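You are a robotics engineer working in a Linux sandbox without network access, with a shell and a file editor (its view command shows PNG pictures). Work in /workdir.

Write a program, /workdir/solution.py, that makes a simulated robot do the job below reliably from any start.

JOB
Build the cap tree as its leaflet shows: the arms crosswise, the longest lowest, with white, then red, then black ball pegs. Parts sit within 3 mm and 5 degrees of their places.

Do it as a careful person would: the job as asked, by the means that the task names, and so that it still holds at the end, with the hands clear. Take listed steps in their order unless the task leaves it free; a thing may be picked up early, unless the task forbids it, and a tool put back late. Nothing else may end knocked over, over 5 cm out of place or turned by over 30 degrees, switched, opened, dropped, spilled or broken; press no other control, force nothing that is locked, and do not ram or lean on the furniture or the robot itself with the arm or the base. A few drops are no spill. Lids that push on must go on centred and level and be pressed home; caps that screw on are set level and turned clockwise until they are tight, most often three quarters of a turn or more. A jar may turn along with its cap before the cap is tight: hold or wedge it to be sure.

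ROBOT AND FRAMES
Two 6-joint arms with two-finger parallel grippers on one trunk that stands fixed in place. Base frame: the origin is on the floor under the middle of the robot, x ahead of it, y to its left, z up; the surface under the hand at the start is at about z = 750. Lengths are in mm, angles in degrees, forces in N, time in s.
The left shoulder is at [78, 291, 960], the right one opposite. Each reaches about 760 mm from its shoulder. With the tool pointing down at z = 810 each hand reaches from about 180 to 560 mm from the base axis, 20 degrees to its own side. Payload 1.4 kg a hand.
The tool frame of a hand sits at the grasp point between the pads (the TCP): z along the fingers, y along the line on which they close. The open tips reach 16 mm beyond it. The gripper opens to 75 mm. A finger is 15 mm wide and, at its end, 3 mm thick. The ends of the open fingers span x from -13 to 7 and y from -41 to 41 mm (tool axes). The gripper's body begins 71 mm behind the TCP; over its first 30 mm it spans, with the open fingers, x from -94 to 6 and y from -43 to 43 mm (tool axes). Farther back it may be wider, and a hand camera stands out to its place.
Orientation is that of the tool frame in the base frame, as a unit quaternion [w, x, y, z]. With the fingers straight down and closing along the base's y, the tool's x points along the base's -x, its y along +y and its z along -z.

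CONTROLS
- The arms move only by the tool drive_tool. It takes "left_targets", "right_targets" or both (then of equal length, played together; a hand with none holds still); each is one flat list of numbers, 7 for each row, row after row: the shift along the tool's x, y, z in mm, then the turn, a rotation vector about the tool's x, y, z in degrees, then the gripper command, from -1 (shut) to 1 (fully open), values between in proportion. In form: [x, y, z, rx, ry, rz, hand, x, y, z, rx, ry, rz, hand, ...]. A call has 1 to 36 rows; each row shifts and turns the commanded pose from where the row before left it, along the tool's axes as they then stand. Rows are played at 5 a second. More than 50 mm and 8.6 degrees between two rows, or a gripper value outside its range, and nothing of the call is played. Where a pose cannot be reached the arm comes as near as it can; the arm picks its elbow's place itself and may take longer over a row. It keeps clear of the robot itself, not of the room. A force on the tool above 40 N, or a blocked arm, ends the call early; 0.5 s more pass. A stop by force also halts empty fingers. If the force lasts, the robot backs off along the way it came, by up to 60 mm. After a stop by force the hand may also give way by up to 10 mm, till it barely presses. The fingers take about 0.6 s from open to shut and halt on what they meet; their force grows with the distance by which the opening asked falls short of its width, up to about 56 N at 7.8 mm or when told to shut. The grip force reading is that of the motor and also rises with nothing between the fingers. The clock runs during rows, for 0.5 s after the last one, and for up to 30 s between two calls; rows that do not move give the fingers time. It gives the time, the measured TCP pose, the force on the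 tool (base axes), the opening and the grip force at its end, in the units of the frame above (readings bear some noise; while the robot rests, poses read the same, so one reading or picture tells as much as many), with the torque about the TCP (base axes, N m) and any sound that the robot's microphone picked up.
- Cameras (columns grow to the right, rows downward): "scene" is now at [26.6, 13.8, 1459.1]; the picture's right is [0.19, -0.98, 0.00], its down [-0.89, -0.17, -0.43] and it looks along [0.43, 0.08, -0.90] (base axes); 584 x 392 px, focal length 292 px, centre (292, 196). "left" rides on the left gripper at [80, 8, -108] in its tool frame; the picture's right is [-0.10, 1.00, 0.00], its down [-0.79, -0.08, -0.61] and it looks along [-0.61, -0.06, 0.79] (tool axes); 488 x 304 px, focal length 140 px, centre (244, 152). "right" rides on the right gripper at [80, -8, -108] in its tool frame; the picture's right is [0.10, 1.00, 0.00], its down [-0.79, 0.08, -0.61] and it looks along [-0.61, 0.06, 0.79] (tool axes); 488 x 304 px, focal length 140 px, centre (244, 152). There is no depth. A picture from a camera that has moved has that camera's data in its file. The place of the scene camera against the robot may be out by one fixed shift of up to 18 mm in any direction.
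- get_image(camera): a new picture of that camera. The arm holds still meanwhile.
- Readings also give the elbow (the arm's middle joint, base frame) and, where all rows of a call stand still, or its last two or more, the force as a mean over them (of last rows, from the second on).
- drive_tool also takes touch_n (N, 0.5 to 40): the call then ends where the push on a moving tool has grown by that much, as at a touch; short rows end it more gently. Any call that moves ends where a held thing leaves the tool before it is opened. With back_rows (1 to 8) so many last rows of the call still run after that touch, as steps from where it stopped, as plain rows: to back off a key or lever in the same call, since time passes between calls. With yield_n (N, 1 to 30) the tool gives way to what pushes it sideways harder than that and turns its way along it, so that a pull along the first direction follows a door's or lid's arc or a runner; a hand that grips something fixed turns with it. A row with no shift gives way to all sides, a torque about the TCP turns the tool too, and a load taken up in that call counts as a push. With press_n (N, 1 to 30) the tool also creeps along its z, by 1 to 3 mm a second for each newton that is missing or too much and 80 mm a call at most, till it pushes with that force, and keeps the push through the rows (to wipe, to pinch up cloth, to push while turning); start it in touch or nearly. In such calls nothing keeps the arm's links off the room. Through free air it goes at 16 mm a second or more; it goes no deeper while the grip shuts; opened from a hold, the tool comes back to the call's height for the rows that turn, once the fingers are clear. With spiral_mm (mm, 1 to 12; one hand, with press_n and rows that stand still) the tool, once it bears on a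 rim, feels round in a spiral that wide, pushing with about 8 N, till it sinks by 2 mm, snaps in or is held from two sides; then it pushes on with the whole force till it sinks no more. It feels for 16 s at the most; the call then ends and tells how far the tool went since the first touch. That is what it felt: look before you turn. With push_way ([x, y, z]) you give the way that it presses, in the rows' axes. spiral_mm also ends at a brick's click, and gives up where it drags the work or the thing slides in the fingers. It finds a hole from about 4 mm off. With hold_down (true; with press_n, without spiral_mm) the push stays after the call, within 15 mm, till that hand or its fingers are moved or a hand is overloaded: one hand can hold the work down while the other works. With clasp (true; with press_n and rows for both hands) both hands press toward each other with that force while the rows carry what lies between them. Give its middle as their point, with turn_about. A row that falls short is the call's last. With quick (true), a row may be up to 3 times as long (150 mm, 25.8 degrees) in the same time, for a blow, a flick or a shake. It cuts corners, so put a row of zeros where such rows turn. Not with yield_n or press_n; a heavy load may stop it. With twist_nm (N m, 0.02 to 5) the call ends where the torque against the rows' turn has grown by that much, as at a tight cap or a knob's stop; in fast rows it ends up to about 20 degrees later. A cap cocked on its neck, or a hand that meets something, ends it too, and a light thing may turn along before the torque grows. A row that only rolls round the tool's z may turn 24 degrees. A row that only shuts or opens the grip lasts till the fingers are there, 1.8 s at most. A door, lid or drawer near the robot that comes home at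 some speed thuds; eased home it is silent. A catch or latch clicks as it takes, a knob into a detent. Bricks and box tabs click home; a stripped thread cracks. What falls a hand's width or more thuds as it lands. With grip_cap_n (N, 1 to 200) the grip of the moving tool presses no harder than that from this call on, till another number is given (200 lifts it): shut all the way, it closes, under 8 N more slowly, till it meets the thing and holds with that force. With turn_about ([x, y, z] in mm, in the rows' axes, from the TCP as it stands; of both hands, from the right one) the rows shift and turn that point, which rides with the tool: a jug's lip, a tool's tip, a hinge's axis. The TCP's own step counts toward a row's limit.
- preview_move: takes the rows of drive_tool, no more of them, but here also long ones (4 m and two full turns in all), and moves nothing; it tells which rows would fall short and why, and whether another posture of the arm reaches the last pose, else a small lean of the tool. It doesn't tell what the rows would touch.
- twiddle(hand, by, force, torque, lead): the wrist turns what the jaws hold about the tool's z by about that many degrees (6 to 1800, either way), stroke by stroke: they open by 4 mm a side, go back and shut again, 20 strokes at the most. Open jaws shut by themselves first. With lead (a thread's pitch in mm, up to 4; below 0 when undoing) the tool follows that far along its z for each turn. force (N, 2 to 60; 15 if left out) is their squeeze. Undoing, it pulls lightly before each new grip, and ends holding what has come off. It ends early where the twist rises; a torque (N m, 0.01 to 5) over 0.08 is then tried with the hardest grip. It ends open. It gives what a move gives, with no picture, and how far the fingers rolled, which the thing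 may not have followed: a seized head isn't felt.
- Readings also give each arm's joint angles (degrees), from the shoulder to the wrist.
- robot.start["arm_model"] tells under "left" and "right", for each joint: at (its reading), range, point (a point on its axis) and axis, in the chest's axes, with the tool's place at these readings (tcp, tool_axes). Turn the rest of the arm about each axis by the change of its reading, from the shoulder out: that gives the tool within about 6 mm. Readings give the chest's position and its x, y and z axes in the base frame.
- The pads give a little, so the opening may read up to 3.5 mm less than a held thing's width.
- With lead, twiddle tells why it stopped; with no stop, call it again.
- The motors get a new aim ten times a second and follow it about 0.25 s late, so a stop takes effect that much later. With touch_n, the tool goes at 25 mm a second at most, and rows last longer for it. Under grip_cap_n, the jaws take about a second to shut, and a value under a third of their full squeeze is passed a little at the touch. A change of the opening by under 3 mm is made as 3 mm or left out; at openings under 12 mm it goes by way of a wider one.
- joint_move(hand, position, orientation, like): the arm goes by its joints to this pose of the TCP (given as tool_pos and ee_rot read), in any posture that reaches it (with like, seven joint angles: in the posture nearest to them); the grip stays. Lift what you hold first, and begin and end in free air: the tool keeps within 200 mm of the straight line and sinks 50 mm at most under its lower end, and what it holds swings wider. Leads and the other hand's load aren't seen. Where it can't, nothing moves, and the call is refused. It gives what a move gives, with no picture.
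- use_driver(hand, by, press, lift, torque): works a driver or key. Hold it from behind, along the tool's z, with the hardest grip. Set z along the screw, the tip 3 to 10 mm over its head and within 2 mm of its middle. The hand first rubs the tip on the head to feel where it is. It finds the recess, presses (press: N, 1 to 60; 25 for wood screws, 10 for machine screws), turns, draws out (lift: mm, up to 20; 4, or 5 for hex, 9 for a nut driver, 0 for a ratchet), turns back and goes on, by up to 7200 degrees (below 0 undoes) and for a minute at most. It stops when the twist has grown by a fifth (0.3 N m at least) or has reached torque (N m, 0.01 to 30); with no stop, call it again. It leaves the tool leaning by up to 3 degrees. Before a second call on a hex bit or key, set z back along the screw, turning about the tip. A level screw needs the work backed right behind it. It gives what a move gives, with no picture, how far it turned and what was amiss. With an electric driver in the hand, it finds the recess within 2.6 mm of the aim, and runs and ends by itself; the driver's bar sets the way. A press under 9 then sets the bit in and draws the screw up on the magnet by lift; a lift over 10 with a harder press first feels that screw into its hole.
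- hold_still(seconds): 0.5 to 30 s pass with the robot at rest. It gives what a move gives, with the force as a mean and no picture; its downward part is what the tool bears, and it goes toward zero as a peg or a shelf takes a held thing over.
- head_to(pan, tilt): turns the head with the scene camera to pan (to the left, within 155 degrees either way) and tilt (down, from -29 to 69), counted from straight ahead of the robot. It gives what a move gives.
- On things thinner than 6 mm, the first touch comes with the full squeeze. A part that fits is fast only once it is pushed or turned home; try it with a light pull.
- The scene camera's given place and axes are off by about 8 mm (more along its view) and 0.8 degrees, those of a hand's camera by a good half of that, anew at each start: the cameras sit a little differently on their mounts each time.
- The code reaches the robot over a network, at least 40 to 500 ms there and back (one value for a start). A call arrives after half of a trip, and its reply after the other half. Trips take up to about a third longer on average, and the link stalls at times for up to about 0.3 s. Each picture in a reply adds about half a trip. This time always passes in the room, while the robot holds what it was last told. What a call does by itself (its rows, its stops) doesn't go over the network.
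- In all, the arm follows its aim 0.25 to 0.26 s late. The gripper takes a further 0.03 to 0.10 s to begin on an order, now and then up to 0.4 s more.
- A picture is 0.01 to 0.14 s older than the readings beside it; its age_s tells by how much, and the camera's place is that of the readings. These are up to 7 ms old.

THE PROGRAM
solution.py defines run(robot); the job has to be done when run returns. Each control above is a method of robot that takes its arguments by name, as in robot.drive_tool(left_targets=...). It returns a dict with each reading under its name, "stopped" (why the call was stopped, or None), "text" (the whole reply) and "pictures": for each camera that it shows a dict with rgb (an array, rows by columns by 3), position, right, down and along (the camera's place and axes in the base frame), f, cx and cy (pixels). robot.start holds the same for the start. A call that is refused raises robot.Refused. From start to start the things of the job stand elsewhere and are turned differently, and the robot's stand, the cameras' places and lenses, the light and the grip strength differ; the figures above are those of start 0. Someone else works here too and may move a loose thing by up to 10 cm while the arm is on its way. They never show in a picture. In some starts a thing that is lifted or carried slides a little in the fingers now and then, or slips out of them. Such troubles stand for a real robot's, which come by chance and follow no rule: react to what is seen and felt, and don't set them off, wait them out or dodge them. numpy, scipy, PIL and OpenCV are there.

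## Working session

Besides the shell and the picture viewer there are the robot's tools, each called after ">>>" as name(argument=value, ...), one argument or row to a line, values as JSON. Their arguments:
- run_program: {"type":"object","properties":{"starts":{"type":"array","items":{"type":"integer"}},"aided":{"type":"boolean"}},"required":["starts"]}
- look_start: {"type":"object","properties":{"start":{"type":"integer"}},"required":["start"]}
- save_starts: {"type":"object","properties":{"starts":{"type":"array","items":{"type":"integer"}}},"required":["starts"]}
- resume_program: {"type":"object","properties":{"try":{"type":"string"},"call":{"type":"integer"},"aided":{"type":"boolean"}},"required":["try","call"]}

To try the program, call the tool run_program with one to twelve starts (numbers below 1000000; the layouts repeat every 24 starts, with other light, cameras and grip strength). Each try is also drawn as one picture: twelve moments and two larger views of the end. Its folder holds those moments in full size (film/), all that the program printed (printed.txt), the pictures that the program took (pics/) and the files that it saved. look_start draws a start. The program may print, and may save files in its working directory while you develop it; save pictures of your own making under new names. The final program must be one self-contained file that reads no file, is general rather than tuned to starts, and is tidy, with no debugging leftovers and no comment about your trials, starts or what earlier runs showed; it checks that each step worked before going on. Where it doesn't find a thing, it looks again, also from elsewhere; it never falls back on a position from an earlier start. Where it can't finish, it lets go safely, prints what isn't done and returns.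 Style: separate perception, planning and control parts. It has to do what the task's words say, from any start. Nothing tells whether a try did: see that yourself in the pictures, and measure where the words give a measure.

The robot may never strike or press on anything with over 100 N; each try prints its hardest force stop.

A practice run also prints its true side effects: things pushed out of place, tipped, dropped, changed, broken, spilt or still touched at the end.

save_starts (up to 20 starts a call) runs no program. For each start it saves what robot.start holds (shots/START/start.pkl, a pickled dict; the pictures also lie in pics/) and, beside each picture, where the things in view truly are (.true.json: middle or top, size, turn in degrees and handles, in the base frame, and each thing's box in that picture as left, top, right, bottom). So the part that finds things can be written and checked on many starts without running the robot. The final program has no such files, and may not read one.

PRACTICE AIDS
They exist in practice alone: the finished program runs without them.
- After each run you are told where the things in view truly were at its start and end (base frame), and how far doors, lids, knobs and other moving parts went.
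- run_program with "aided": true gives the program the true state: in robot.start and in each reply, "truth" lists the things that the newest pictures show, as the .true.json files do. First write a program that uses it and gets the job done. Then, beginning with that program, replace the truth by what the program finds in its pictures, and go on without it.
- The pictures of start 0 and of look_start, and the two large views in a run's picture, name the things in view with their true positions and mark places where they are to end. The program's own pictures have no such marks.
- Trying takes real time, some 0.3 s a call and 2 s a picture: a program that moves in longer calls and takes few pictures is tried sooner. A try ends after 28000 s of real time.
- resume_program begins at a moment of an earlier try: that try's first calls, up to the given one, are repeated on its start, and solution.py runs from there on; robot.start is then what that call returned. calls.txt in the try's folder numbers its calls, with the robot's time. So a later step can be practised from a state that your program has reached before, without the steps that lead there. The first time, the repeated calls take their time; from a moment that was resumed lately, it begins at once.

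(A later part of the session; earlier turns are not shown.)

>>> run_program(
  starts=[48,49,51,52,55,56,57,59,60,67],
  aided=true,
)

```text
start 48: the program ran to its end; ended at 872 s after 536 calls; force stops 0; side effects: none; picture: runs/022_start48/film.png
truly, at the start (base frame, mm): tree foot middle [343.0, 88.0, 819.0], turned 94.0 degrees; long arm middle [365.0, 330.0, 765.0], turned 0.0 degrees; ball peg middle [241.0, -175.0, 788.0], turned 180.0 degrees; ball peg middle [299.0, -159.0, 788.0], turned -15.0 degrees; trunk block middle [539.0, 105.0, 810.0], turned 120.0 degrees; medium arm middle [365.0, 395.0, 765.0], turned 0.0 degrees; ball peg middle [384.0, -45.0, 790.0], turned -90.0 degrees; ball peg middle [182.0, -102.0, 780.0], turned 139.0 degrees; trunk block middle [454.0, -180.0, 810.0], turned 5.0 degrees; short arm middle [365.0, 265.0, 765.0], turned 0.0 degrees; ball peg middle [590.0, -109.0, 766.0], turned -59.0 degrees; ball peg middle [312.0, -45.0, 790.0], turned -90.0 degrees; tree top middle [517.0, -189.0, 796.0], turned -179.0 degrees; cap tree board middle [365.0, 120.0, 761.0], turned -90.0 degrees; cap brush middle [459.0, -328.0, 766.0], turned -62.0 degrees; lint roller roll middle [472.0, -507.0, 776.0], turned to 0.0 degrees (shut 0.0, open 360.0)
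truly, at the end (base frame, mm): tree foot middle [343.0, 88.0, 819.0], turned 94.0 degrees; long arm middle [343.0, 88.0, 855.0], turned 6.0 degrees; ball peg middle [200.0, 73.0, 879.0], turned -125.0 degrees; ball peg middle [486.0, 103.0, 879.0], turned -56.0 degrees; trunk block middle [343.0, 88.0, 1000.0], turned -174.0 degrees; medium arm middle [343.0, 88.0, 941.0], turned -84.0 degrees; ball peg middle [355.0, -25.0, 965.0], turned -116.0 degrees; ball peg middle [332.0, 202.0, 965.0], turned -109.0 degrees; trunk block middle [343.0, 88.0, 914.0], turned 96.0 degrees; short arm middle [343.0, 88.0, 1027.0], turned 6.0 degrees; ball peg middle [426.0, 96.0, 1051.0], turned -117.0 degrees; ball peg middle [260.0, 79.0, 1051.0], turned -55.0 degrees; tree top middle [343.0, 88.0, 1072.0], turned -84.0 degrees; lint roller roll middle [472.0, -507.0, 776.0], turned to 0.0 degrees (shut 0.0, open 360.0); cap brush middle [459.0, -328.0, 766.0], turned -62.0 degrees; lint roller middle [465.0, -558.0, 776.0], turned 82.0 degrees
truly, parts that move: lint roller roll turns from 0 (shut) to 360 (open) degrees: 0 at the start, 0 to 0 on the way, 0 at the end
Misplaced: the short arm slipped out of the fingers.
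The cap tree is built.
pics 140 t 1231

start 49: the program ran to its end; ended at 1218 s after 681 calls; force stops 0; side effects: none; picture: runs/022_start49/film.png
truly, at the start (base frame, mm): tree foot middle [476.0, 143.0, 819.0], turned -94.0 degrees; long arm middle [515.0, 380.0, 765.0], turned 0.0 degrees; ball peg middle [334.0, 2.0, 780.0], turned -143.0 degrees; ball peg middle [477.0, -159.0, 780.0], turned 39.0 degrees; trunk block middle [686.0, 115.0, 810.0], turned -32.0 degrees; medium arm middle [515.0, 445.0, 765.0], turned 0.0 degrees; ball peg middle [391.0, -145.0, 780.0], turned -76.0 degrees; ball peg middle [534.0, 5.0, 790.0], turned 23.0 degrees; trunk block middle [640.0, -30.0, 810.0], turned -90.0 degrees; short arm middle [550.0, 291.0, 765.0], turned 179.0 degrees; ball peg middle [591.0, -147.0, 780.0], turned 75.0 degrees; ball peg middle [462.0, 5.0, 790.0], turned -90.0 degrees; tree top middle [661.0, -92.0, 796.0], turned 158.0 degrees; cap tree board middle [515.0, 170.0, 761.0], turned -90.0 degrees; lint roller middle [615.0, -508.0, 776.0], turned 82.0 degrees; lint roller roll middle [622.0, -457.0, 776.0], turned to 0.0 degrees (shut 0.0, open 360.0)
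truly, at the end (base frame, mm): tree foot middle [476.0, 143.0, 819.0], turned -94.0 degrees; long arm middle [476.0, 143.0, 855.0], turned -6.0 degrees; ball peg middle [619.0, 128.0, 879.0], turned 158.0 degrees; ball peg middle [333.0, 157.0, 879.0], turned 146.0 degrees; trunk block middle [476.0, 143.0, 1000.0], turned -5.0 degrees; medium arm middle [476.0, 143.0, 941.0], turned -96.0 degrees; ball peg middle [488.0, 256.0, 965.0], turned 25.0 degrees; ball peg middle [465.0, 30.0, 965.0], turned -43.0 degrees; trunk block middle [476.0, 143.0, 914.0], turned -5.0 degrees; short arm middle [476.0, 143.0, 1027.0], turned 176.0 degrees; ball peg middle [392.0, 150.0, 1051.0], turned 149.0 degrees; ball peg middle [559.0, 137.0, 1051.0], turned 161.0 degrees; tree top middle [476.0, 143.0, 1072.0], turned -94.0 degrees; lint roller roll middle [622.0, -457.0, 776.0], turned to 0.0 degrees (shut 0.0, open 360.0); lint roller middle [615.0, -508.0, 776.0], turned 82.0 degrees
truly, parts that move: lint roller roll turns from 0 (shut) to 360 (open) degrees: 0 at the start, 0 to 0 on the way, 0 at the end
Misplaced: the short arm slipped out of the fingers.
Shifted: the top sits badly in the hand.
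Trouble: no free way for the left arm.
Trouble: no free way for the left arm.
Trouble: no free way for the left arm.
Trouble: the left hand met something.
The cap tree is built.
pics 168 t 1631

start 51: the program ran to its end; ended at 661 s after 459 calls; force stops 0; side effects: none; picture: runs/022_start51/film.png
truly, at the start (base frame, mm): tree foot middle [433.0, 41.0, 819.0], turned 172.0 degrees; long arm middle [528.0, 274.0, 765.0], turned -3.0 degrees; ball peg middle [381.0, -92.0, 790.0], turned -93.0 degrees; ball peg middle [448.0, -171.0, 790.0], turned -93.0 degrees; trunk block middle [681.0, 98.0, 810.0], turned -145.0 degrees; medium arm middle [532.0, 339.0, 765.0], turned -3.0 degrees; ball peg middle [558.0, -153.0, 788.0], turned 135.0 degrees; ball peg middle [388.0, -232.0, 788.0], turned -145.0 degrees; trunk block middle [654.0, -151.0, 810.0], turned 41.0 degrees; short arm middle [525.0, 192.0, 765.0], turned -176.0 degrees; ball peg middle [453.0, -238.0, 788.0], turned 61.0 degrees; ball peg middle [452.0, -97.0, 790.0], turned -93.0 degrees; tree top middle [594.0, -233.0, 796.0], turned 4.0 degrees; cap tree board middle [515.0, 65.0, 761.0], turned -93.0 degrees; lint roller roll middle [622.0, -557.0, 776.0], turned to 0.0 degrees (shut 0.0, open 360.0); cap brush middle [609.0, -378.0, 766.0], turned -62.0 degrees
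truly, at the end (base frame, mm): tree foot middle [433.0, 41.0, 819.0], turned 172.0 degrees; long arm middle [433.0, 41.0, 855.0], turned -9.0 degrees; ball peg middle [575.0, 17.0, 879.0], turned -106.0 degrees; ball peg middle [291.0, 64.0, 879.0], turned -138.0 degrees; trunk block middle [433.0, 41.0, 1000.0], turned -97.0 degrees; medium arm middle [433.0, 41.0, 941.0], turned -98.0 degrees; ball peg middle [417.0, -72.0, 965.0], turned -175.0 degrees; ball peg middle [448.0, 154.0, 965.0], turned -156.0 degrees; trunk block middle [433.0, 41.0, 914.0], turned 82.0 degrees; short arm middle [433.0, 40.0, 1027.0], turned 172.0 degrees; ball peg middle [349.0, 52.0, 1051.0], turned 162.0 degrees; ball peg middle [516.0, 30.0, 1051.0], turned -125.0 degrees; tree top middle [433.0, 41.0, 1072.0], turned -8.0 degrees; cap brush middle [609.0, -378.0, 766.0], turned -62.0 degrees
truly, parts that move: lint roller roll turns from 0 (shut) to 360 (open) degrees: 0 at the start, 0 to 0 on the way, 0 at the end
The cap tree is built.
pics 117 t 971

start 52: the program ran to its end; ended at 1013 s after 700 calls; force stops 0; side effects: none; picture: runs/022_start52/film.png
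truly, at the start (base frame, mm): tree foot middle [386.0, 62.0, 819.0], turned 100.0 degrees; long arm middle [465.0, 280.0, 765.0], turned 0.0 degrees; ball peg middle [340.0, -95.0, 790.0], turned -90.0 degrees; ball peg middle [412.0, -170.0, 790.0], turned -90.0 degrees; trunk block middle [525.0, -11.0, 810.0], turned 124.0 degrees; medium arm middle [451.0, 372.0, 765.0], turned -166.0 degrees; ball peg middle [702.0, -107.0, 766.0], turned 71.0 degrees; ball peg middle [340.0, -170.0, 790.0], turned -90.0 degrees; trunk block middle [586.0, -172.0, 810.0], turned -96.0 degrees; short arm middle [465.0, 215.0, 765.0], turned 0.0 degrees; ball peg middle [575.0, -358.0, 766.0], turned 43.0 degrees; ball peg middle [360.0, -229.0, 788.0], turned -160.0 degrees; tree top middle [573.0, -280.0, 772.0], turned 69.0 degrees; cap tree board middle [465.0, 70.0, 761.0], turned -90.0 degrees; cap brush middle [554.0, -389.0, 766.0], turned -56.0 degrees; lint roller roll middle [572.0, -557.0, 776.0], turned to 0.0 degrees (shut 0.0, open 360.0)
truly, at the end (base frame, mm): tree foot middle [386.0, 62.0, 819.0], turned 100.0 degrees; long arm middle [386.0, 62.0, 855.0], turned -80.0 degrees; ball peg middle [360.0, 204.0, 879.0], turned 171.0 degrees; ball peg middle [412.0, -80.0, 879.0], turned -160.0 degrees; trunk block middle [386.0, 62.0, 914.0], turned 101.0 degrees; medium arm middle [386.0, 62.0, 941.0], turned -169.0 degrees; ball peg middle [274.0, 40.0, 965.0], turned -103.0 degrees; ball peg middle [497.0, 84.0, 965.0], turned -47.0 degrees; trunk block middle [386.0, 62.0, 1000.0], turned -77.0 degrees; short arm middle [386.0, 62.0, 1027.0], turned -77.0 degrees; ball peg middle [405.0, -19.0, 1051.0], turned -5.0 degrees; ball peg middle [367.0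, 144.0, 1051.0], turned -147.0 degrees; tree top middle [386.0, 62.0, 1072.0], turned -78.0 degrees; cap brush middle [553.0, -396.0, 766.0], turned -52.0 degrees; lint roller roll middle [572.0, -557.0, 776.0], turned to 0.0 degrees (shut 0.0, open 360.0); box lid middle [613.0, 558.0, 850.0], turned -88.0 degrees
truly, parts that move: lint roller roll turns from 0 (shut) to 360 (open) degrees: 0 at the start, 0 to 0 on the way, 0 at the end
Misplaced: not found: black peg.
Misplaced: not found: black peg.
Shifted: the red peg lies otherwise than thought.
Misplaced: the black peg is not where it was.
Trouble: the right hand met something.
Shifted: the black peg lies otherwise than thought.
The cap tree is built.
pics 184 t 1401

start 55: the program ran to its end; ended at 713 s after 438 calls; force stops 0; side effects: none; picture: runs/022_start55/film.png
truly, at the start (base frame, mm): tree foot middle [486.0, 59.0, 819.0], turned -61.0 degrees; long arm middle [515.0, 280.0, 765.0], turned 0.0 degrees; ball peg middle [471.0, -207.0, 788.0], turned -93.0 degrees; ball peg middle [549.0, -251.0, 780.0], turned 62.0 degrees; trunk block middle [689.0, -54.0, 810.0], turned -148.0 degrees; medium arm middle [515.0, 345.0, 765.0], turned 0.0 degrees; ball peg middle [534.0, -95.0, 790.0], turned -90.0 degrees; ball peg middle [409.0, -206.0, 788.0], turned -76.0 degrees; trunk block middle [640.0, -130.0, 810.0], turned -90.0 degrees; short arm middle [515.0, 215.0, 765.0], turned 0.0 degrees; ball peg middle [534.0, -170.0, 790.0], turned -90.0 degrees; ball peg middle [347.0, -251.0, 780.0], turned 121.0 degrees; tree top middle [646.0, -223.0, 796.0], turned -2.0 degrees; cap tree board middle [515.0, 70.0, 761.0], turned -90.0 degrees; lint roller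 roll middle [622.0, -557.0, 776.0], turned to 0.0 degrees (shut 0.0, open 360.0); cap brush middle [609.0, -378.0, 766.0], turned -62.0 degrees
truly, at the end (base frame, mm): tree foot middle [486.0, 59.0, 819.0], turned -61.0 degrees; long arm middle [486.0, 59.0, 855.0], turned 28.0 degrees; ball peg middle [612.0, 127.0, 879.0], turned -113.0 degrees; ball peg middle [359.0, -9.0, 879.0], turned 134.0 degrees; trunk block middle [486.0, 59.0, 1000.0], turned -151.0 degrees; medium arm middle [486.0, 59.0, 941.0], turned -60.0 degrees; ball peg middle [543.0, -40.0, 965.0], turned -166.0 degrees; ball peg middle [429.0, 157.0, 965.0], turned -102.0 degrees; trunk block middle [486.0, 59.0, 914.0], turned -61.0 degrees; short arm middle [486.0, 58.0, 1027.0], turned 29.0 degrees; ball peg middle [412.0, 18.0, 1051.0], turned -120.0 degrees; ball peg middle [560.0, 99.0, 1051.0], turned 156.0 degrees; tree top middle [486.0, 59.0, 1072.0], turned 29.0 degrees; cap brush middle [609.0, -378.0, 766.0], turned -62.0 degrees
truly, parts that move: lint roller roll turns from 0 (shut) to 360 (open) degrees: 0 at the start, 0 to 0 on the way, 0 at the end
The cap tree is built.
pics 112 t 1000

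start 56: the program ran to its end; ended at 868 s after 458 calls; force stops 0; side effects: none; picture: runs/022_start56/film.png
truly, at the start (base frame, mm): tree foot middle [347.0, 15.0, 819.0], turned 77.0 degrees; long arm middle [365.0, 230.0, 765.0], turned 0.0 degrees; ball peg middle [240.0, -145.0, 790.0], turned -90.0 degrees; ball peg middle [384.0, -279.0, 788.0], turned 12.0 degrees; trunk block middle [536.0, 65.0, 810.0], turned 107.0 degrees; medium arm middle [365.0, 295.0, 765.0], turned 0.0 degrees; ball peg middle [438.0, -208.0, 788.0], turned 94.0 degrees; ball peg middle [283.0, -298.0, 780.0], turned -164.0 degrees; trunk block middle [227.0, -281.0, 810.0], turned 86.0 degrees; short arm middle [365.0, 165.0, 765.0], turned 0.0 degrees; ball peg middle [384.0, -220.0, 790.0], turned -90.0 degrees; ball peg middle [312.0, -145.0, 790.0], turned -90.0 degrees; tree top middle [520.0, -196.0, 796.0], turned -80.0 degrees; cap tree board middle [365.0, 20.0, 761.0], turned -90.0 degrees; cap brush middle [459.0, -428.0, 766.0], turned -62.0 degrees; lint roller roll middle [472.0, -607.0, 776.0], turned to 0.0 degrees (shut 0.0, open 360.0)
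truly, at the end (base frame, mm): tree foot middle [347.0, 15.0, 819.0], turned 77.0 degrees; long arm middle [347.0, 15.0, 855.0], turned -12.0 degrees; ball peg middle [206.0, 45.0, 879.0], turned -146.0 degrees; ball peg middle [487.0, -16.0, 879.0], turned -28.0 degrees; trunk block middle [347.0, 15.0, 914.0], turned 167.0 degrees; medium arm middle [347.0, 15.0, 941.0], turned -103.0 degrees; ball peg middle [321.0, -96.0, 965.0], turned 92.0 degrees; ball peg middle [372.0, 126.0, 965.0], turned 165.0 degrees; trunk block middle [347.0, 15.0, 1000.0], turned 168.0 degrees; short arm middle [347.0, 14.0, 1027.0], turned -13.0 degrees; ball peg middle [265.0, 34.0, 1051.0], turned 1.0 degrees; ball peg middle [429.0, -4.0, 1051.0], turned -100.0 degrees; tree top middle [347.0, 14.0, 1072.0], turned -13.0 degrees; box lid middle [513.0, 508.0, 850.0], turned -88.0 degrees; cap brush middle [459.0, -428.0, 766.0], turned -62.0 degrees; baseball cap middle [522.0, 514.0, 799.0], its own corners [[373.0, 580.0, 765.0], [383.0, 430.0, 763.0], [593.0, 438.0, 765.0], [650.0, 607.0, 812.0]], 68% lying open
truly, parts that move: lint roller roll turns from 0 (shut) to 360 (open) degrees: 0 at the start, 0 to 0 on the way, 0 at the end
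Shifted: the block lies otherwise than thought.
The cap tree is built.
pics 118 t 1189

start 57: the program ran to its end; ended at 850 s after 517 calls; force stops 1, the hardest at 41 N; side effects: none; picture: runs/022_start57/film.png
truly, at the start (base frame, mm): tree foot middle [325.0, 141.0, 819.0], turned 171.0 degrees; long arm middle [370.0, 380.0, 765.0], turned -1.0 degrees; ball peg middle [236.0, 8.0, 790.0], turned -91.0 degrees; ball peg middle [202.0, -128.0, 788.0], turned 45.0 degrees; trunk block middle [475.0, 27.0, 810.0], turned 109.0 degrees; medium arm middle [371.0, 445.0, 765.0], turned -1.0 degrees; ball peg middle [307.0, -127.0, 788.0], turned -171.0 degrees; ball peg middle [385.0, -137.0, 788.0], turned 167.0 degrees; trunk block middle [450.0, -47.0, 810.0], turned 72.0 degrees; short arm middle [368.0, 315.0, 765.0], turned -1.0 degrees; ball peg middle [378.0, -70.0, 790.0], turned -91.0 degrees; ball peg middle [308.0, 6.0, 790.0], turned -91.0 degrees; tree top middle [463.0, -116.0, 796.0], turned 80.0 degrees; cap tree board middle [365.0, 170.0, 761.0], turned -91.0 degrees; cap brush middle [459.0, -278.0, 766.0], turned -62.0 degrees; lint roller roll middle [472.0, -457.0, 776.0], turned to 0.0 degrees (shut 0.0, open 360.0)
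truly, at the end (base frame, mm): tree foot middle [325.0, 141.0, 819.0], turned 171.0 degrees; long arm middle [325.0, 141.0, 855.0], turned -99.0 degrees; ball peg middle [302.0, -1.0, 879.0], turned 1.0 degrees; ball peg middle [348.0, 283.0, 879.0], turned -46.0 degrees; trunk block middle [325.0, 141.0, 914.0], turned 170.0 degrees; medium arm middle [325.0, 141.0, 941.0], turned -9.0 degrees; ball peg middle [438.0, 122.0, 965.0], turned -123.0 degrees; ball peg middle [213.0, 159.0, 965.0], turned -119.0 degrees; trunk block middle [325.0, 141.0, 1000.0], turned 79.0 degrees; short arm middle [325.0, 141.0, 1027.0], turned 79.0 degrees; ball peg middle [308.0, 58.0, 1051.0], turned -72.0 degrees; ball peg middle [342.0, 223.0, 1051.0], turned -113.0 degrees; tree top middle [325.0, 141.0, 1072.0], turned 79.0 degrees; lint roller roll middle [472.0, -457.0, 776.0], turned to 0.0 degrees (shut 0.0, open 360.0); lint roller middle [465.0, -508.0, 776.0], turned 82.0 degrees; cap brush middle [459.0, -278.0, 766.0], turned -62.0 degrees
truly, parts that move: lint roller roll turns from 0 (shut) to 360 (open) degrees: 0 at the start, 0 to 0 on the way, 0 at the end
Misplaced: the black peg did not stay where it was put.
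Trouble: the left hand met something.
Misplaced: the white peg is not where it was.
The cap tree is built.
pics 146 t 1184

start 59: the program ran to its end; ended at 707 s after 500 calls; force stops 0; side effects: none; picture: runs/022_start59/film.png
truly, at the start (base frame, mm): tree foot middle [401.0, 50.0, 819.0], turned 162.0 degrees; long arm middle [515.0, 280.0, 765.0], turned 0.0 degrees; ball peg middle [389.0, -246.0, 780.0], turned -62.0 degrees; ball peg middle [462.0, -170.0, 790.0], turned -90.0 degrees; trunk block middle [657.0, -35.0, 810.0], turned 151.0 degrees; medium arm middle [515.0, 345.0, 765.0], turned 0.0 degrees; ball peg middle [534.0, -95.0, 790.0], turned -90.0 degrees; ball peg middle [578.0, -203.0, 788.0], turned -92.0 degrees; trunk block middle [608.0, -117.0, 810.0], turned -11.0 degrees; short arm middle [515.0, 215.0, 765.0], turned 0.0 degrees; ball peg middle [488.0, -238.0, 788.0], turned -12.0 degrees; ball peg middle [332.0, -158.0, 780.0], turned 27.0 degrees; tree top middle [659.0, -217.0, 796.0], turned -176.0 degrees; cap tree board middle [515.0, 70.0, 761.0], turned -90.0 degrees
truly, at the end (base frame, mm): tree foot middle [401.0, 50.0, 819.0], turned 162.0 degrees; long arm middle [401.0, 50.0, 855.0], turned -108.0 degrees; ball peg middle [446.0, 186.0, 879.0], turned 9.0 degrees; ball peg middle [356.0, -87.0, 879.0], turned -90.0 degrees; trunk block middle [401.0, 50.0, 914.0], turned 163.0 degrees; medium arm middle [401.0, 50.0, 941.0], turned -16.0 degrees; ball peg middle [292.0, 83.0, 965.0], turned -93.0 degrees; ball peg middle [510.0, 18.0, 965.0], turned -20.0 degrees; trunk block middle [401.0, 50.0, 1000.0], turned 74.0 degrees; short arm middle [401.0, 50.0, 1027.0], turned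 75.0 degrees; ball peg middle [380.0, -31.0, 1051.0], turned 19.0 degrees; ball peg middle [423.0, 131.0, 1051.0], turned -25.0 degrees; tree top middle [401.0, 50.0, 1072.0], turned -105.0 degrees; cap brush middle [609.0, -378.0, 766.0], turned -62.0 degrees
truly, parts that move: lint roller roll turns from 0 (shut) to 360 (open) degrees: 0 at the start, 0 to 0 on the way, 0 at the end
Misplaced: not found: black peg.
The cap tree is built.
pics 128 t 1024

start 60: the program ran to its end; ended at 916 s after 691 calls; force stops 0; side effects: none; picture: runs/022_start60/film.png
truly, at the start (base frame, mm): tree foot middle [474.0, 23.0, 819.0], turned -80.0 degrees; long arm middle [515.0, 265.0, 765.0], turned -2.0 degrees; ball peg middle [380.0, -106.0, 790.0], turned -92.0 degrees; ball peg middle [416.0, -236.0, 788.0], turned 0.0 degrees; trunk block middle [655.0, -11.0, 810.0], turned -143.0 degrees; medium arm middle [479.0, 355.0, 765.0], turned 17.0 degrees; ball peg middle [524.0, -110.0, 790.0], turned -92.0 degrees; ball peg middle [346.0, -222.0, 788.0], turned -130.0 degrees; trunk block middle [656.0, -133.0, 810.0], turned 150.0 degrees; short arm middle [513.0, 200.0, 765.0], turned -2.0 degrees; ball peg middle [558.0, -241.0, 788.0], turned -65.0 degrees; ball peg middle [481.0, -260.0, 770.0], turned 148.0 degrees; tree top middle [627.0, -223.0, 796.0], turned -92.0 degrees; cap tree board middle [509.0, 55.0, 761.0], turned -92.0 degrees; cap brush middle [609.0, -378.0, 766.0], turned -62.0 degrees
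truly, at the end (base frame, mm): tree foot middle [474.0, 23.0, 819.0], turned -80.0 degrees; long arm middle [474.0, 23.0, 855.0], turned -81.0 degrees; ball peg middle [452.0, 166.0, 879.0], turned -32.0 degrees; ball peg middle [497.0, -119.0, 879.0], turned -14.0 degrees; trunk block middle [474.0, 23.0, 914.0], turned -79.0 degrees; medium arm middle [474.0, 23.0, 941.0], turned 11.0 degrees; ball peg middle [586.0, 45.0, 965.0], turned -154.0 degrees; ball peg middle [363.0, 1.0, 965.0], turned -79.0 degrees; trunk block middle [475.0, 23.0, 1000.0], turned -78.0 degrees; short arm middle [474.0, 23.0, 1027.0], turned -77.0 degrees; ball peg middle [493.0, -59.0, 1051.0], turned -22.0 degrees; ball peg middle [456.0, 104.0, 1051.0], turned 83.0 degrees; tree top middle [475.0, 23.0, 1072.0], turned -78.0 degrees; cap brush middle [609.0, -378.0, 766.0], turned -62.0 degrees
truly, parts that move: lint roller roll turns from 0 (shut) to 360 (open) degrees: 0 at the start, 0 to 0 on the way, 0 at the end
Shifted: the long arm lies otherwise than thought.
Trouble: the long arm sticks at the mouth of its seat.
Trouble: the white peg does not sit right.
The cap tree is built.
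pics 169 t 1370

start 67: the program ran to its end; ended at 721 s after 526 calls; force stops 0; side effects: none; picture: runs/022_start67/film.png
truly, at the start (base frame, mm): tree foot middle [435.0, -30.0, 819.0], turned -90.0 degrees; long arm middle [273.0, 54.0, 765.0], turned -89.0 degrees; ball peg middle [290.0, -195.0, 790.0], turned -90.0 degrees; ball peg middle [346.0, -346.0, 780.0], turned -132.0 degrees; trunk block middle [556.0, 12.0, 810.0], turned -113.0 degrees; medium arm middle [366.0, 285.0, 764.0], turned -169.0 degrees; ball peg middle [478.0, -255.0, 788.0], turned 72.0 degrees; ball peg middle [447.0, -353.0, 780.0], turned -103.0 degrees; trunk block middle [551.0, -263.0, 810.0], turned -132.0 degrees; short arm middle [451.0, 151.0, 765.0], turned 13.0 degrees; ball peg middle [253.0, -348.0, 780.0], turned -68.0 degrees; ball peg middle [362.0, -195.0, 790.0], turned -90.0 degrees; tree top middle [526.0, -336.0, 796.0], turned 36.0 degrees; cap tree board middle [415.0, -30.0, 761.0], turned -90.0 degrees; cap brush middle [509.0, -478.0, 766.0], turned -62.0 degrees
truly, at the end (base frame, mm): tree foot middle [435.0, -30.0, 819.0], turned -90.0 degrees; long arm middle [435.0, -30.0, 855.0], turned -89.0 degrees; ball peg middle [434.0, 114.0, 879.0], turned -70.0 degrees; ball peg middle [437.0, -174.0, 879.0], turned -153.0 degrees; trunk block middle [435.0, -30.0, 914.0], turned -180.0 degrees; medium arm middle [435.0, -30.0, 941.0], turned -180.0 degrees; ball peg middle [321.0, -31.0, 965.0], turned 40.0 degrees; trunk block middle [435.0, -30.0, 1000.0], turned -179.0 degrees; short arm middle [435.0, -30.0, 1027.0], turned -89.0 degrees; ball peg middle [437.0, -114.0, 1051.0], turned 26.0 degrees; ball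 peg middle [433.0, 54.0, 1051.0], turned -83.0 degrees; tree top middle [435.0, -30.0, 1072.0], turned 91.0 degrees; box lid middle [563.0, 458.0, 850.0], turned -88.0 degrees; baseball cap middle [572.0, 464.0, 799.0], its own corners [[423.0, 530.0, 765.0], [433.0, 380.0, 763.0], [643.0, 388.0, 765.0], [700.0, 557.0, 812.0]], 68% lying open; baseball cap middle [569.0, 464.0, 796.0], its own corners [[433.0, 536.0, 756.0], [439.0, 382.0, 756.0], [647.0, 403.0, 764.0], [648.0, 538.0, 766.0]], 70% lying open; cap brush middle [509.0, -478.0, 766.0], turned -62.0 degrees
truly, parts that move: lint roller roll turns from 0 (shut) to 360 (open) degrees: 0 at the start, 0 to 0 on the way, 0 at the end
Shifted: the long arm lies otherwise than thought.
The cap tree is built.
pics 131 t 1030
```

```bash
cd /workdir && python3 sm.py 022 2>&1 | head -150
```

```text
022_start48 bb:l3.6S la:l0.3 bb:r0.0 wp:l0.0 wp:l0.0 ma:l0.4 bb:r0.1 x rp:l11.4S rp:l0.6 rp:r3.0 sa:l4.4 
   [the short arm slipped out of the fingers @89] sa:l2.6 tt:r0.5 bp:r1.9 bp:r8.7S bp:r4.7 x x x 
   TRUE yaw 2.0/0.7 1.8/0.3 1.8/0.4 tilt 0 unmatched 0 foot 1.5 | n=12 worst 2.8mm 1.5deg
022_start49 bb:l3.9S (re block here @12) sa:l4.6S 
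   [the short arm slipped out of the fingers @17] sa:l4.9S la:l0.3 (re foot here @32) bb:r5.6 wp:l0.7 x x x x x x x x x wp:r0.0 ma:l3.1 bb:l0.0 rp:l0.0 x rp:r1.4 x sa:l1.1 tt:r3.5 
   [the top sits badly in the hand @126] tt:r4.0S tt:l0.5 bp:r2.5 bp:l9.9S 
   [no free way for the left arm @148] bp:l9.2S 
   [no free way for the left arm @148] bp:l0.0S bp:l0.1S 
   [the left hand met something @149] bp:l0.1S bp:l8.8 x x x 
   TRUE yaw -1.8/-0.8 -1.8/-0.5 -0.5/0.8 tilt 0 unmatched 0 foot -0.9 | n=12 worst 2.5mm 1.8deg
022_start51 la:l0.2 bb:r1.1 wp:l0.6 wp:r0.0 sa:l4.5S ma:l0.9 bb:l2.0 rp:l1.0 x rp:r0.0 sa:l1.1 tt:r0.7 bp:r0.5 bp:r4.3 x 
   TRUE yaw -1.4/-0.8 0.2/-0.0 0.5/0.8 tilt 0 unmatched 0 foot 0.1 | n=12 worst 3.6mm 1.8deg
022_start52 
   [not found: black peg @13] 
   [not found: black peg @20] sa:l4.7S la:l0.3 x x x bb:l0.3 wp:r0.0 x wp:l0.1 ma:l1.1 bb:r0.1 rp:r7.8S rp:l0.3 rp:r1.6 
   [the red peg lies otherwise than thought @109] rp:r1.0 x sa:l1.3 tt:r4.5 x bp:r11.3S 
   [the black peg is not where it was @139] bp:l0.7 bp:r5.9 
   [the right hand met something @156] bp:r6.2 (re black peg @158) 
   [the black peg lies otherwise than thought @158] bp:r4.5 x x x x x x x x 
   TRUE yaw 0.4/-1.2 1.2/-0.8 3.1/1.7 tilt 0 unmatched 0 foot 2.1 | n=12 worst 3.6mm 1.7deg
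022_start55 la:l0.5 bb:r0.2 wp:r0.0 wp:l2.7 ma:l0.8 bb:r6.2 rp:r1.7 rp:l0.8 sa:l8.9S sa:r5.5 tt:r1.2 bp:l3.4 bp:r0.7 
   TRUE yaw -0.7/-0.5 1.1/1.6 -0.3/-0.2 tilt 0 unmatched 0 foot -0.4 | n=12 worst 4.4mm 1.6deg
022_start56 sa:r5.8S la:l0.3 bb:r0.6 (re block here @23) 
   [the block lies otherwise than thought @23] bb:l0.1 wp:l0.0 wp:r0.0 x ma:l0.9 bb:l0.4 rp:r0.0 rp:r0.6 sa:r2.9 tt:r0.1 bp:r1.7 x bp:r0.1 
   TRUE yaw 0.8/-0.3 0.1/-0.8 -0.0/-0.9 tilt 0 unmatched 0 foot 0.6 | n=12 worst 2.8mm 1.4deg
022_start57 sa:l8.5S bp:l4.1S (re black peg @19) 
   [the black peg did not stay where it was put @20] la:l0.3 bb:l0.0 
   [the left hand met something @37] bb:l3.7S bb:l0.1 wp:l2.3 wp:l3.5 
   [the white peg is not where it was @57] wp:r3.3 x x ma:l0.3 bb:r0.2 rp:l0.0 rp:r0.1 sa:r1.8 tt:r0.7 bp:l2.3 (re black peg @127) x x bp:r0.5 
   TRUE yaw -0.2/-0.2 -0.3/-0.0 -2.6/-2.1 tilt 0 unmatched 0 foot -0.3 | n=12 worst 3.3mm 2.2deg
022_start59 
   [not found: black peg @8] sa:r9.3S la:l0.2 bb:l1.4 wp:r1.8 wp:r0.0 ma:l0.4 bb:r1.7 rp:r0.0 rp:r1.1 x sa:r1.9 tt:r0.6 bp:r0.5 bp:l1.5 x x x 
   TRUE yaw -0.2/-0.8 1.4/0.8 3.1/2.1 tilt 0 unmatched 0 foot 1.5 | n=12 worst 4.3mm 2.1deg
022_start60 bb:r6.5S rp:r5.3S sa:l7.9S la:l0.3 (re long arm @29) 
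   [the long arm lies otherwise than thought @29] la:l0.4 (re long arm @32) x x x x x 
   [the long arm sticks at the mouth of its seat @48] la:l10.6S la:l3.2 bb:l1.2 wp:r0.0 x x x wp:l0.0 x 
   [the white peg does not sit right @93] wp:l0.0 ma:l1.1 bb:l0.3 rp:l2.2 rp:r0.0 sa:l4.3 tt:r1.2 bp:r4.3 x bp:r1.5 
   TRUE yaw -1.0/-1.7 1.2/0.1 2.8/2.1 tilt 0 unmatched 0 foot 0.8 | n=12 worst 4.8mm 2.1deg
022_start67 sa:l6.9S la:r10.0 
   [the long arm lies otherwise than thought @16] la:r2.2 x x x bb:r0.9 wp:r0.0 x x wp:l0.1 x x ma:l1.6 bb:r0.1 rp:r2.0 rp:r0.0 sa:l6.5 tt:r0.5 x bp:l1.2 bp:r0.5 
   TRUE yaw 0.6/-0.2 0.3/-0.5 1.4/0.6 tilt 0 unmatched 0 foot 2.1 | n=12 worst 2.2mm 1.3deg
```

```bash
cd /workdir && ls && wc -l src/*.py && ls runs | tail -15
```

```text
S.pkl
V.pkl
build.py
data.py
dbg.py
dim3.py
dim4.py
e1.py
e2.py
e3.py
e4.py
e5.py
e6.py
ed.py
kin0.py
lg.py
lib0.py
lint.py
log.txt
m.png
mont.py
o1.txt
o2.txt
old
p1.py
pics
rp.py
rs.py
runs
shots
sm.py
sol.py
solution.py
src
start0
t1.py
t10.py
t11.py
t12.py
t13.py
t14.py
t15.py
t16.py
t17.py
t18.py
t19.py
t2.py
t20.py
t21.py
t22.py
t23.py
t24.py
t25.py
t26.py
t27.py
t28.py
t29.py
t3.py
t30.py
t31.py
t32.py
t33.py
t34.py
t4.py
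t5.py
t6.py
t7.py
t8.py
t9.py
u1.py
u10.py
u11.py
u12.py
u2.py
u3.py
u4.py
u5.py
u6.py
u7.py
u8.py
u9.py
v
vis0.py
x1.py
x2.py
   298 src/a_geometry.py
   115 src/b_robot.py
   261 src/c_vision.py
   181 src/d_belief.py
   209 src/e_tracking.py
   271 src/f_search.py
   199 src/g_room.py
   416 src/h_plans.py
   132 src/j_arms.py
    68 src/k_rig.py
   159 src/l_scout.py
   260 src/m_handling.py
   138 src/n_job.py
  2707 total
021_start18
021_start2
021_start22
021_start23
021_start29
022_start48
022_start49
022_start51
022_start52
022_start55
022_start56
022_start57
022_start59
022_start60
022_start67
```

```bash
cd /workdir && cat sm.py && cat dbg.py | head -120 && ls runs/022_start67 | head -30
```

```text
"""sm.py RUN: one short digest for each start of a run"""
import sys,glob,re
for d in sorted(glob.glob('/workdir/runs/%s_*'%sys.argv[1])):
    L=open(d+'/log.txt').read().splitlines();out=[];n=0
    for l in L:
        if l.startswith('look'): n=l.split()[1]
        if l.startswith('MOVE'):
            m=re.match(r'MOVE (.*?) \[.*?\] (\w)\w+ cost (\S+) (\w+)',l);w=m[1].split();out.append('%s%s:%s%s%s'%(w[0][0],w[-1][0],m[2],m[3],'' if m[4]=='direct' else 'S'))
        elif l.startswith('MISS'): out.append('x')
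        elif l.startswith('TROUBLE'): out.append('\n   [%s @%s]'%(l[8:],n))
        elif l.startswith('TRUE'): out.append('\n   '+l)
        elif l.startswith('   cross'): out.append('C')
        elif l.startswith('gone'): out.append('<%s @%s>'%(l,n))
        elif 'recapture' in l and l.endswith('True'): out.append('(re %s @%s)'%(' '.join(l.split()[1:3]),n))
    E=[[float(x) for x in re.findall(r'-?\d+\.\d*',l)] for l in L if l.startswith('END')]
    out=[o for i,o in enumerate(out) if not (o[:1]=="\n" and sum(p.split("@")[0]==o.split("@")[0] for p in out[:i])>1)]
    print(d.split('/')[-1],' '.join(out),'| n=%d'%len(E),*(['worst %.1fmm %.1fdeg'%(max(sum(x*x for x in e[:3])**.5 for e in E),max(max(map(abs,e[3:6])) for e in E))] if E else []))
import pickle as _pk
def draw(view,things,scale=2,crop=None,colour=(0,255,0)):
    im=cv2.resize(np.clip(130*view.light[...,::-1]**(1/GAMMA)*1.25,0,255).astype('uint8'),None,fx=scale,fy=scale,interpolation=cv2.INTER_CUBIC)
    if len(things):
        a,b=view.outline(things)
        for p,q in zip(view.project(a*.75+b*.25)[0],view.project(a*.25+b*.75)[0]):
            if abs(p-q).max()<40: cv2.line(im,tuple((((p+.5)*scale-.5)*16).astype(int)),tuple((((q+.5)*scale-.5)*16).astype(int)),colour,1,cv2.LINE_AA,4)
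    if crop is not None: im=im[int(crop[1]*scale):int(crop[3]*scale),int(crop[0]*scale):int(crop[2]*scale)]
    return im
KIND={'tree foot':'foot','trunk block':'block','ball peg':'white peg','tree top':'top','cap tree board':'board','long arm':'long arm','medium arm':'medium arm','short arm':'short arm'}
def true_bodies(things,tilted=False):
    out=[]
    for t in things:
        if t['name'] in KIND and 'size' in t and (tilted or not t['tilt']):
            k=KIND[t['name']];c=np.array(t['centre']);c[2]=t['foot_top_z'][0]
            b=Body(k,pose(rot((t['yaw']+(90 if k=='board' else 0))*Z),c));b.truth=t;out.append(b)
    return out
np.set_printoptions(precision=1,suppress=True,linewidth=250)
_LOG=[]
def note(*a):
    s=' '.join(('%.2f'%x if isinstance(x,float) else str(x)) for x in a)
    with open('log.txt','a') as f: f.write(s+'\n')
class NoClutter:
    def distance(self,p): return np.full(len(p),1e3)
def truth_of(r):
    t=r.get('truth') or []
    return t if isinstance(t,list) else t['things']
def why(P,hand,q):
    room=P.rooms[hand];T,places,axes=room.belief.arm(hand,q);centres,radii=link_spheres(places,axes);g=place_points(T,room.points);out=[]
    for nm,X_,r in(('grip',g,room.radii),('link',centres[:,:7],radii[:7]+4)):
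        d=room.gaps(X_,r)
        if d.min()<9:
            i=np.unravel_index(d.argmin(),d.shape);p=X_[i];b=min(P.others,key=lambda b:b.distance(p));e=b.distance(p)-r[i[1]]
            out.append('%s@%d %s gap %.0f (%s %.0f, z %.0f)'%(nm,i[0],np.int32(room.points[i[1]]) if nm=='grip' else i[1],d.min(),b.name,e,p[2]))
    return 'm%.0f trunk %s '%(joint_margin(q).min(),np.int32(room._off_the_trunk(q).min(1)))+'; '.join(out)
def explain(P,T,rise=LIFT,own=0):
    for hand in SIDE:
        c=P.access(hand,T,rise,slice(None))+own;j,k=np.unravel_index(c.argmin(),c.shape)
        if not np.isfinite(c.min()): print('   ',hand,'no reach');continue
        at=T@P.turns[k]@P.grips.poses[j];G=P.grips.poses[j];q=P.belief.joints_for(hand,np.array([at,shifted(at,P.grips.retreat(at,T)),shifted(at,rise*Z)]))
        print('   ',hand,'%.1f tilt %d'%(c.min(),np.degrees(np.arctan2(G[0,2],-G[2,2]))),'z',np.round(at[:3,2]*100),why(P,hand,q))
import time as _time
_N=[0];_T0=_time.time();_TRUE={}
def _ab(b): return b.name[0]+b.kind[0]
def _mid(b): return apply(b.T,[0,0,b.shape.height/2])
def _yaw(T): return np.degrees(np.arctan2(T[1,0],T[0,0]))
def _true(b,L,within=30):
    T=[t for t in L if 'size' in t and KIND.get(t['name'],' x').split()[-1]==b.kind and (b.kind!='arm' or t['name']==b.name)]
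    t=min(T,key=lambda t:norm(_mid(b)-t['centre']),default=None)
    return t if t and norm(_mid(b)-t['centre'])<within else None
def _err(b,L):
    t=_true(b,L,45)
    if not t: return None
    return np.r_[_mid(b)-t['centre'],((_yaw(b.T)-t['yaw']+45)%90-45)*(b.kind!='peg'),angle(b.axis,Z)-t['tilt']]
def debug_trace(e):
    import traceback
    if not isinstance(e,Trouble): note('TROUBLE CRASH',traceback.format_exc());print(traceback.format_exc())
def debug_view(rig,view):
    _N[0]+=1
    cv2.imwrite('o%03d_%s.jpg'%(_N[0],view.camera),draw(view,[b.solid for b in rig.belief.bodies],2),[1,85])
    note('look',_N[0],view.camera,'t%d'%(_time.time()-_T0),'reg %.2f'%view.registration.quality,' '.join('%s:%d/%d%s'%(_ab(b),100*f.quality,100*f.colour,'!'*int(f.strayed)+'?'*(not f.found)) for b,f in view.fits.items() if f.size>5))
    for t in rig.truth:
        if 'size' in t: _TRUE[t['name'],tuple(np.round(np.array(t['centre'])/10))]=t
def debug_body(rig,tag,b):
    e=_err(b,rig.truth or [])
    if e is None and tag[:4]=='take': e=_err(b,list(_TRUE.values()))
    e0=_err(rig.tracker.board,list(_TRUE.values()))
    note('  ',tag,b.name,b.centre,'tilt %d'%angle(b.axis,Z),'err',e if e is None or e0 is None else e-np.r_[e0[:2],0,0,0])
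def debug_seat(rig,place,b,reply=None,tag='watch'):
    L=truth_of(reply) if reply else rig.truth;e,f=_err(b,L),_err(place.base,L);r=None
    if e is not None and f is not None:
        r=e-f;r[:3]-=np.radians(f[3])*np.cross(Z,_mid(b)-_mid(place.base))
    note('  ',tag,b.name,'off',place.offset(b,place.seat),'bt %.1f'%angle(place.base.axis,Z),'true',(_true(place.base,L,45) or {}).get('tilt'),'relerr',r)
def debug_move(m,goal):
    G=m.grip;at=m.body.T@G;to=m.place.T@(np.eye(4) if m.turn is None else m.turn)@G
    note('MOVE',m.body.name,m.body.centre,m.hand,'cost %.1f'%m.cost,'SHOVE'*(m.turn is None)+'direct' if m.place is goal else 'SHOVE '*(m.turn is None)+ 'stop %s t%d'%(m.place.T[:3,3],angle(m.place.T[:3,2],Z)),'griptilt %d'%angle(G[:3,2],-Z),'op %d'%m.grips.opening,'z',np.round(at[:3,2]*100),np.round(to[:3,2]*100))
def debug_state(job,tag=None):
    if not hasattr(job.scout,'clutter'): return
    B=job.belief;ix=lambda k:B.bodies.index(k) if isinstance(k,Body) else k
    _pk.dump(dict(P=B.P,slots={ix(k):v for k,v in B.slots.items()},error={k:v for k,v in B.error.items() if not isinstance(k,Body)},joints=B.joints,opening=B.opening,mount=B.mount,
        bodies=[(b.name,b.T,b.local,ix(b.parent)) for b in B.bodies],field=np.float16(job.scout.clutter.field),boxes=job.scout.clutter.boxes,places=[(p.local,ix(p.part) if p.part in B.bodies else None) for p in job.places]),open('state%s.pkl'%(tag or 's%d'%job.scout.surveys),'wb'))
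def trim(C):
    solid=C.field<0
    for T in C.boxes: solid[CLEAR_BOX.distance(at_level(apply(inv(T),C.cells[:,:,0])[...,:2],100.))<30,13:]=False
    C.field=8*np.where(solid,.5-distance_transform_edt(solid),distance_transform_edt(~solid)-.5)
def load_state(f):
    d=_pk.load(open(f,'rb'));B=Belief.__new__(Belief);B.bodies=[Body(n,T) for n,T,_,_ in d['bodies']];ob=lambda k:B.bodies[k] if isinstance(k,int) else k
    for b,(_,_,l,p) in zip(B.bodies,d['bodies']): b.local,b.parent=l,ob(p)
    B.P,B.error,B.joints,B.opening,B.mount=d['P'],d['error'],d['joints'],d['opening'],d['mount'];B.slots={ob(k):v for k,v in d['slots'].items()}
    C=Clutter();C.field=np.float64(d['field']);C.boxes=d['boxes'];trim(C);S=Space();S.set_clutter(C);places=[]
    if d['places']:
        places=tree_places(B.of_kind('foot')[0],_yaw(d['places'][0][0]))
        for p,(_,k) in zip(places,d['places']): p.part=ob(k)
    return B,C,S,places
def debug_end(job):
    job.rig.look('scene')
    for p in job.places:
        if p.part: note('END',p.name,p.offset(p.part,p.T),p.offset(p.part,p.seat))
    if job.rig.truth:
        L=list({(t['name'],tuple(t['centre'])):t for c in('scene','left','right') for t in truth_of(job.rig.robot.get_image(camera=c)) if 'size' in t}.values())
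        ts=[(p,_true(p.part,L)) for p in job.places if p.part];f=_true(job.belief.of_kind('foot')[0],L);out=[]
        for k in range(0,len(ts)-3,4):
            a,b=ts[k+2][1],ts[k+3][1]
            if a and b and f: d=np.array(a['centre'])-b['centre'];out.append('%.1f/%.1f'%((np.degrees(np.arctan2(d[1],d[0]))-f['yaw']+45)%90-45,ts[k][0].offset(ts[k][0].part,ts[k][0].T)[5]))
        note('TRUE yaw',*out,'tilt',max([t['tilt'] for _,t in ts if t]+[0]),'unmatched',sum(not t for _,t in ts),'foot %.1f'%_err(job.belief.of_kind('foot')[0],L)[3] if f else '')
    print('pics',_N[0],'t',int(_time.time()-_T0))
calls.txt
film
film.png
log.txt
o001_left.jpg
o002_left.jpg
o003_right.jpg
o004_right.jpg
o005_right.jpg
o006_right.jpg
o007_right.jpg
o008_right.jpg
o009_left.jpg
o010_left.jpg
o011_left.jpg
o012_left.jpg
o013_left.jpg
o014_left.jpg
o015_right.jpg
o016_right.jpg
o017_right.jpg
o018_right.jpg
o019_right.jpg
o020_right.jpg
o021_right.jpg
o022_right.jpg
o023_right.jpg
o024_right.jpg
o025_right.jpg
o026_right.jpg
```

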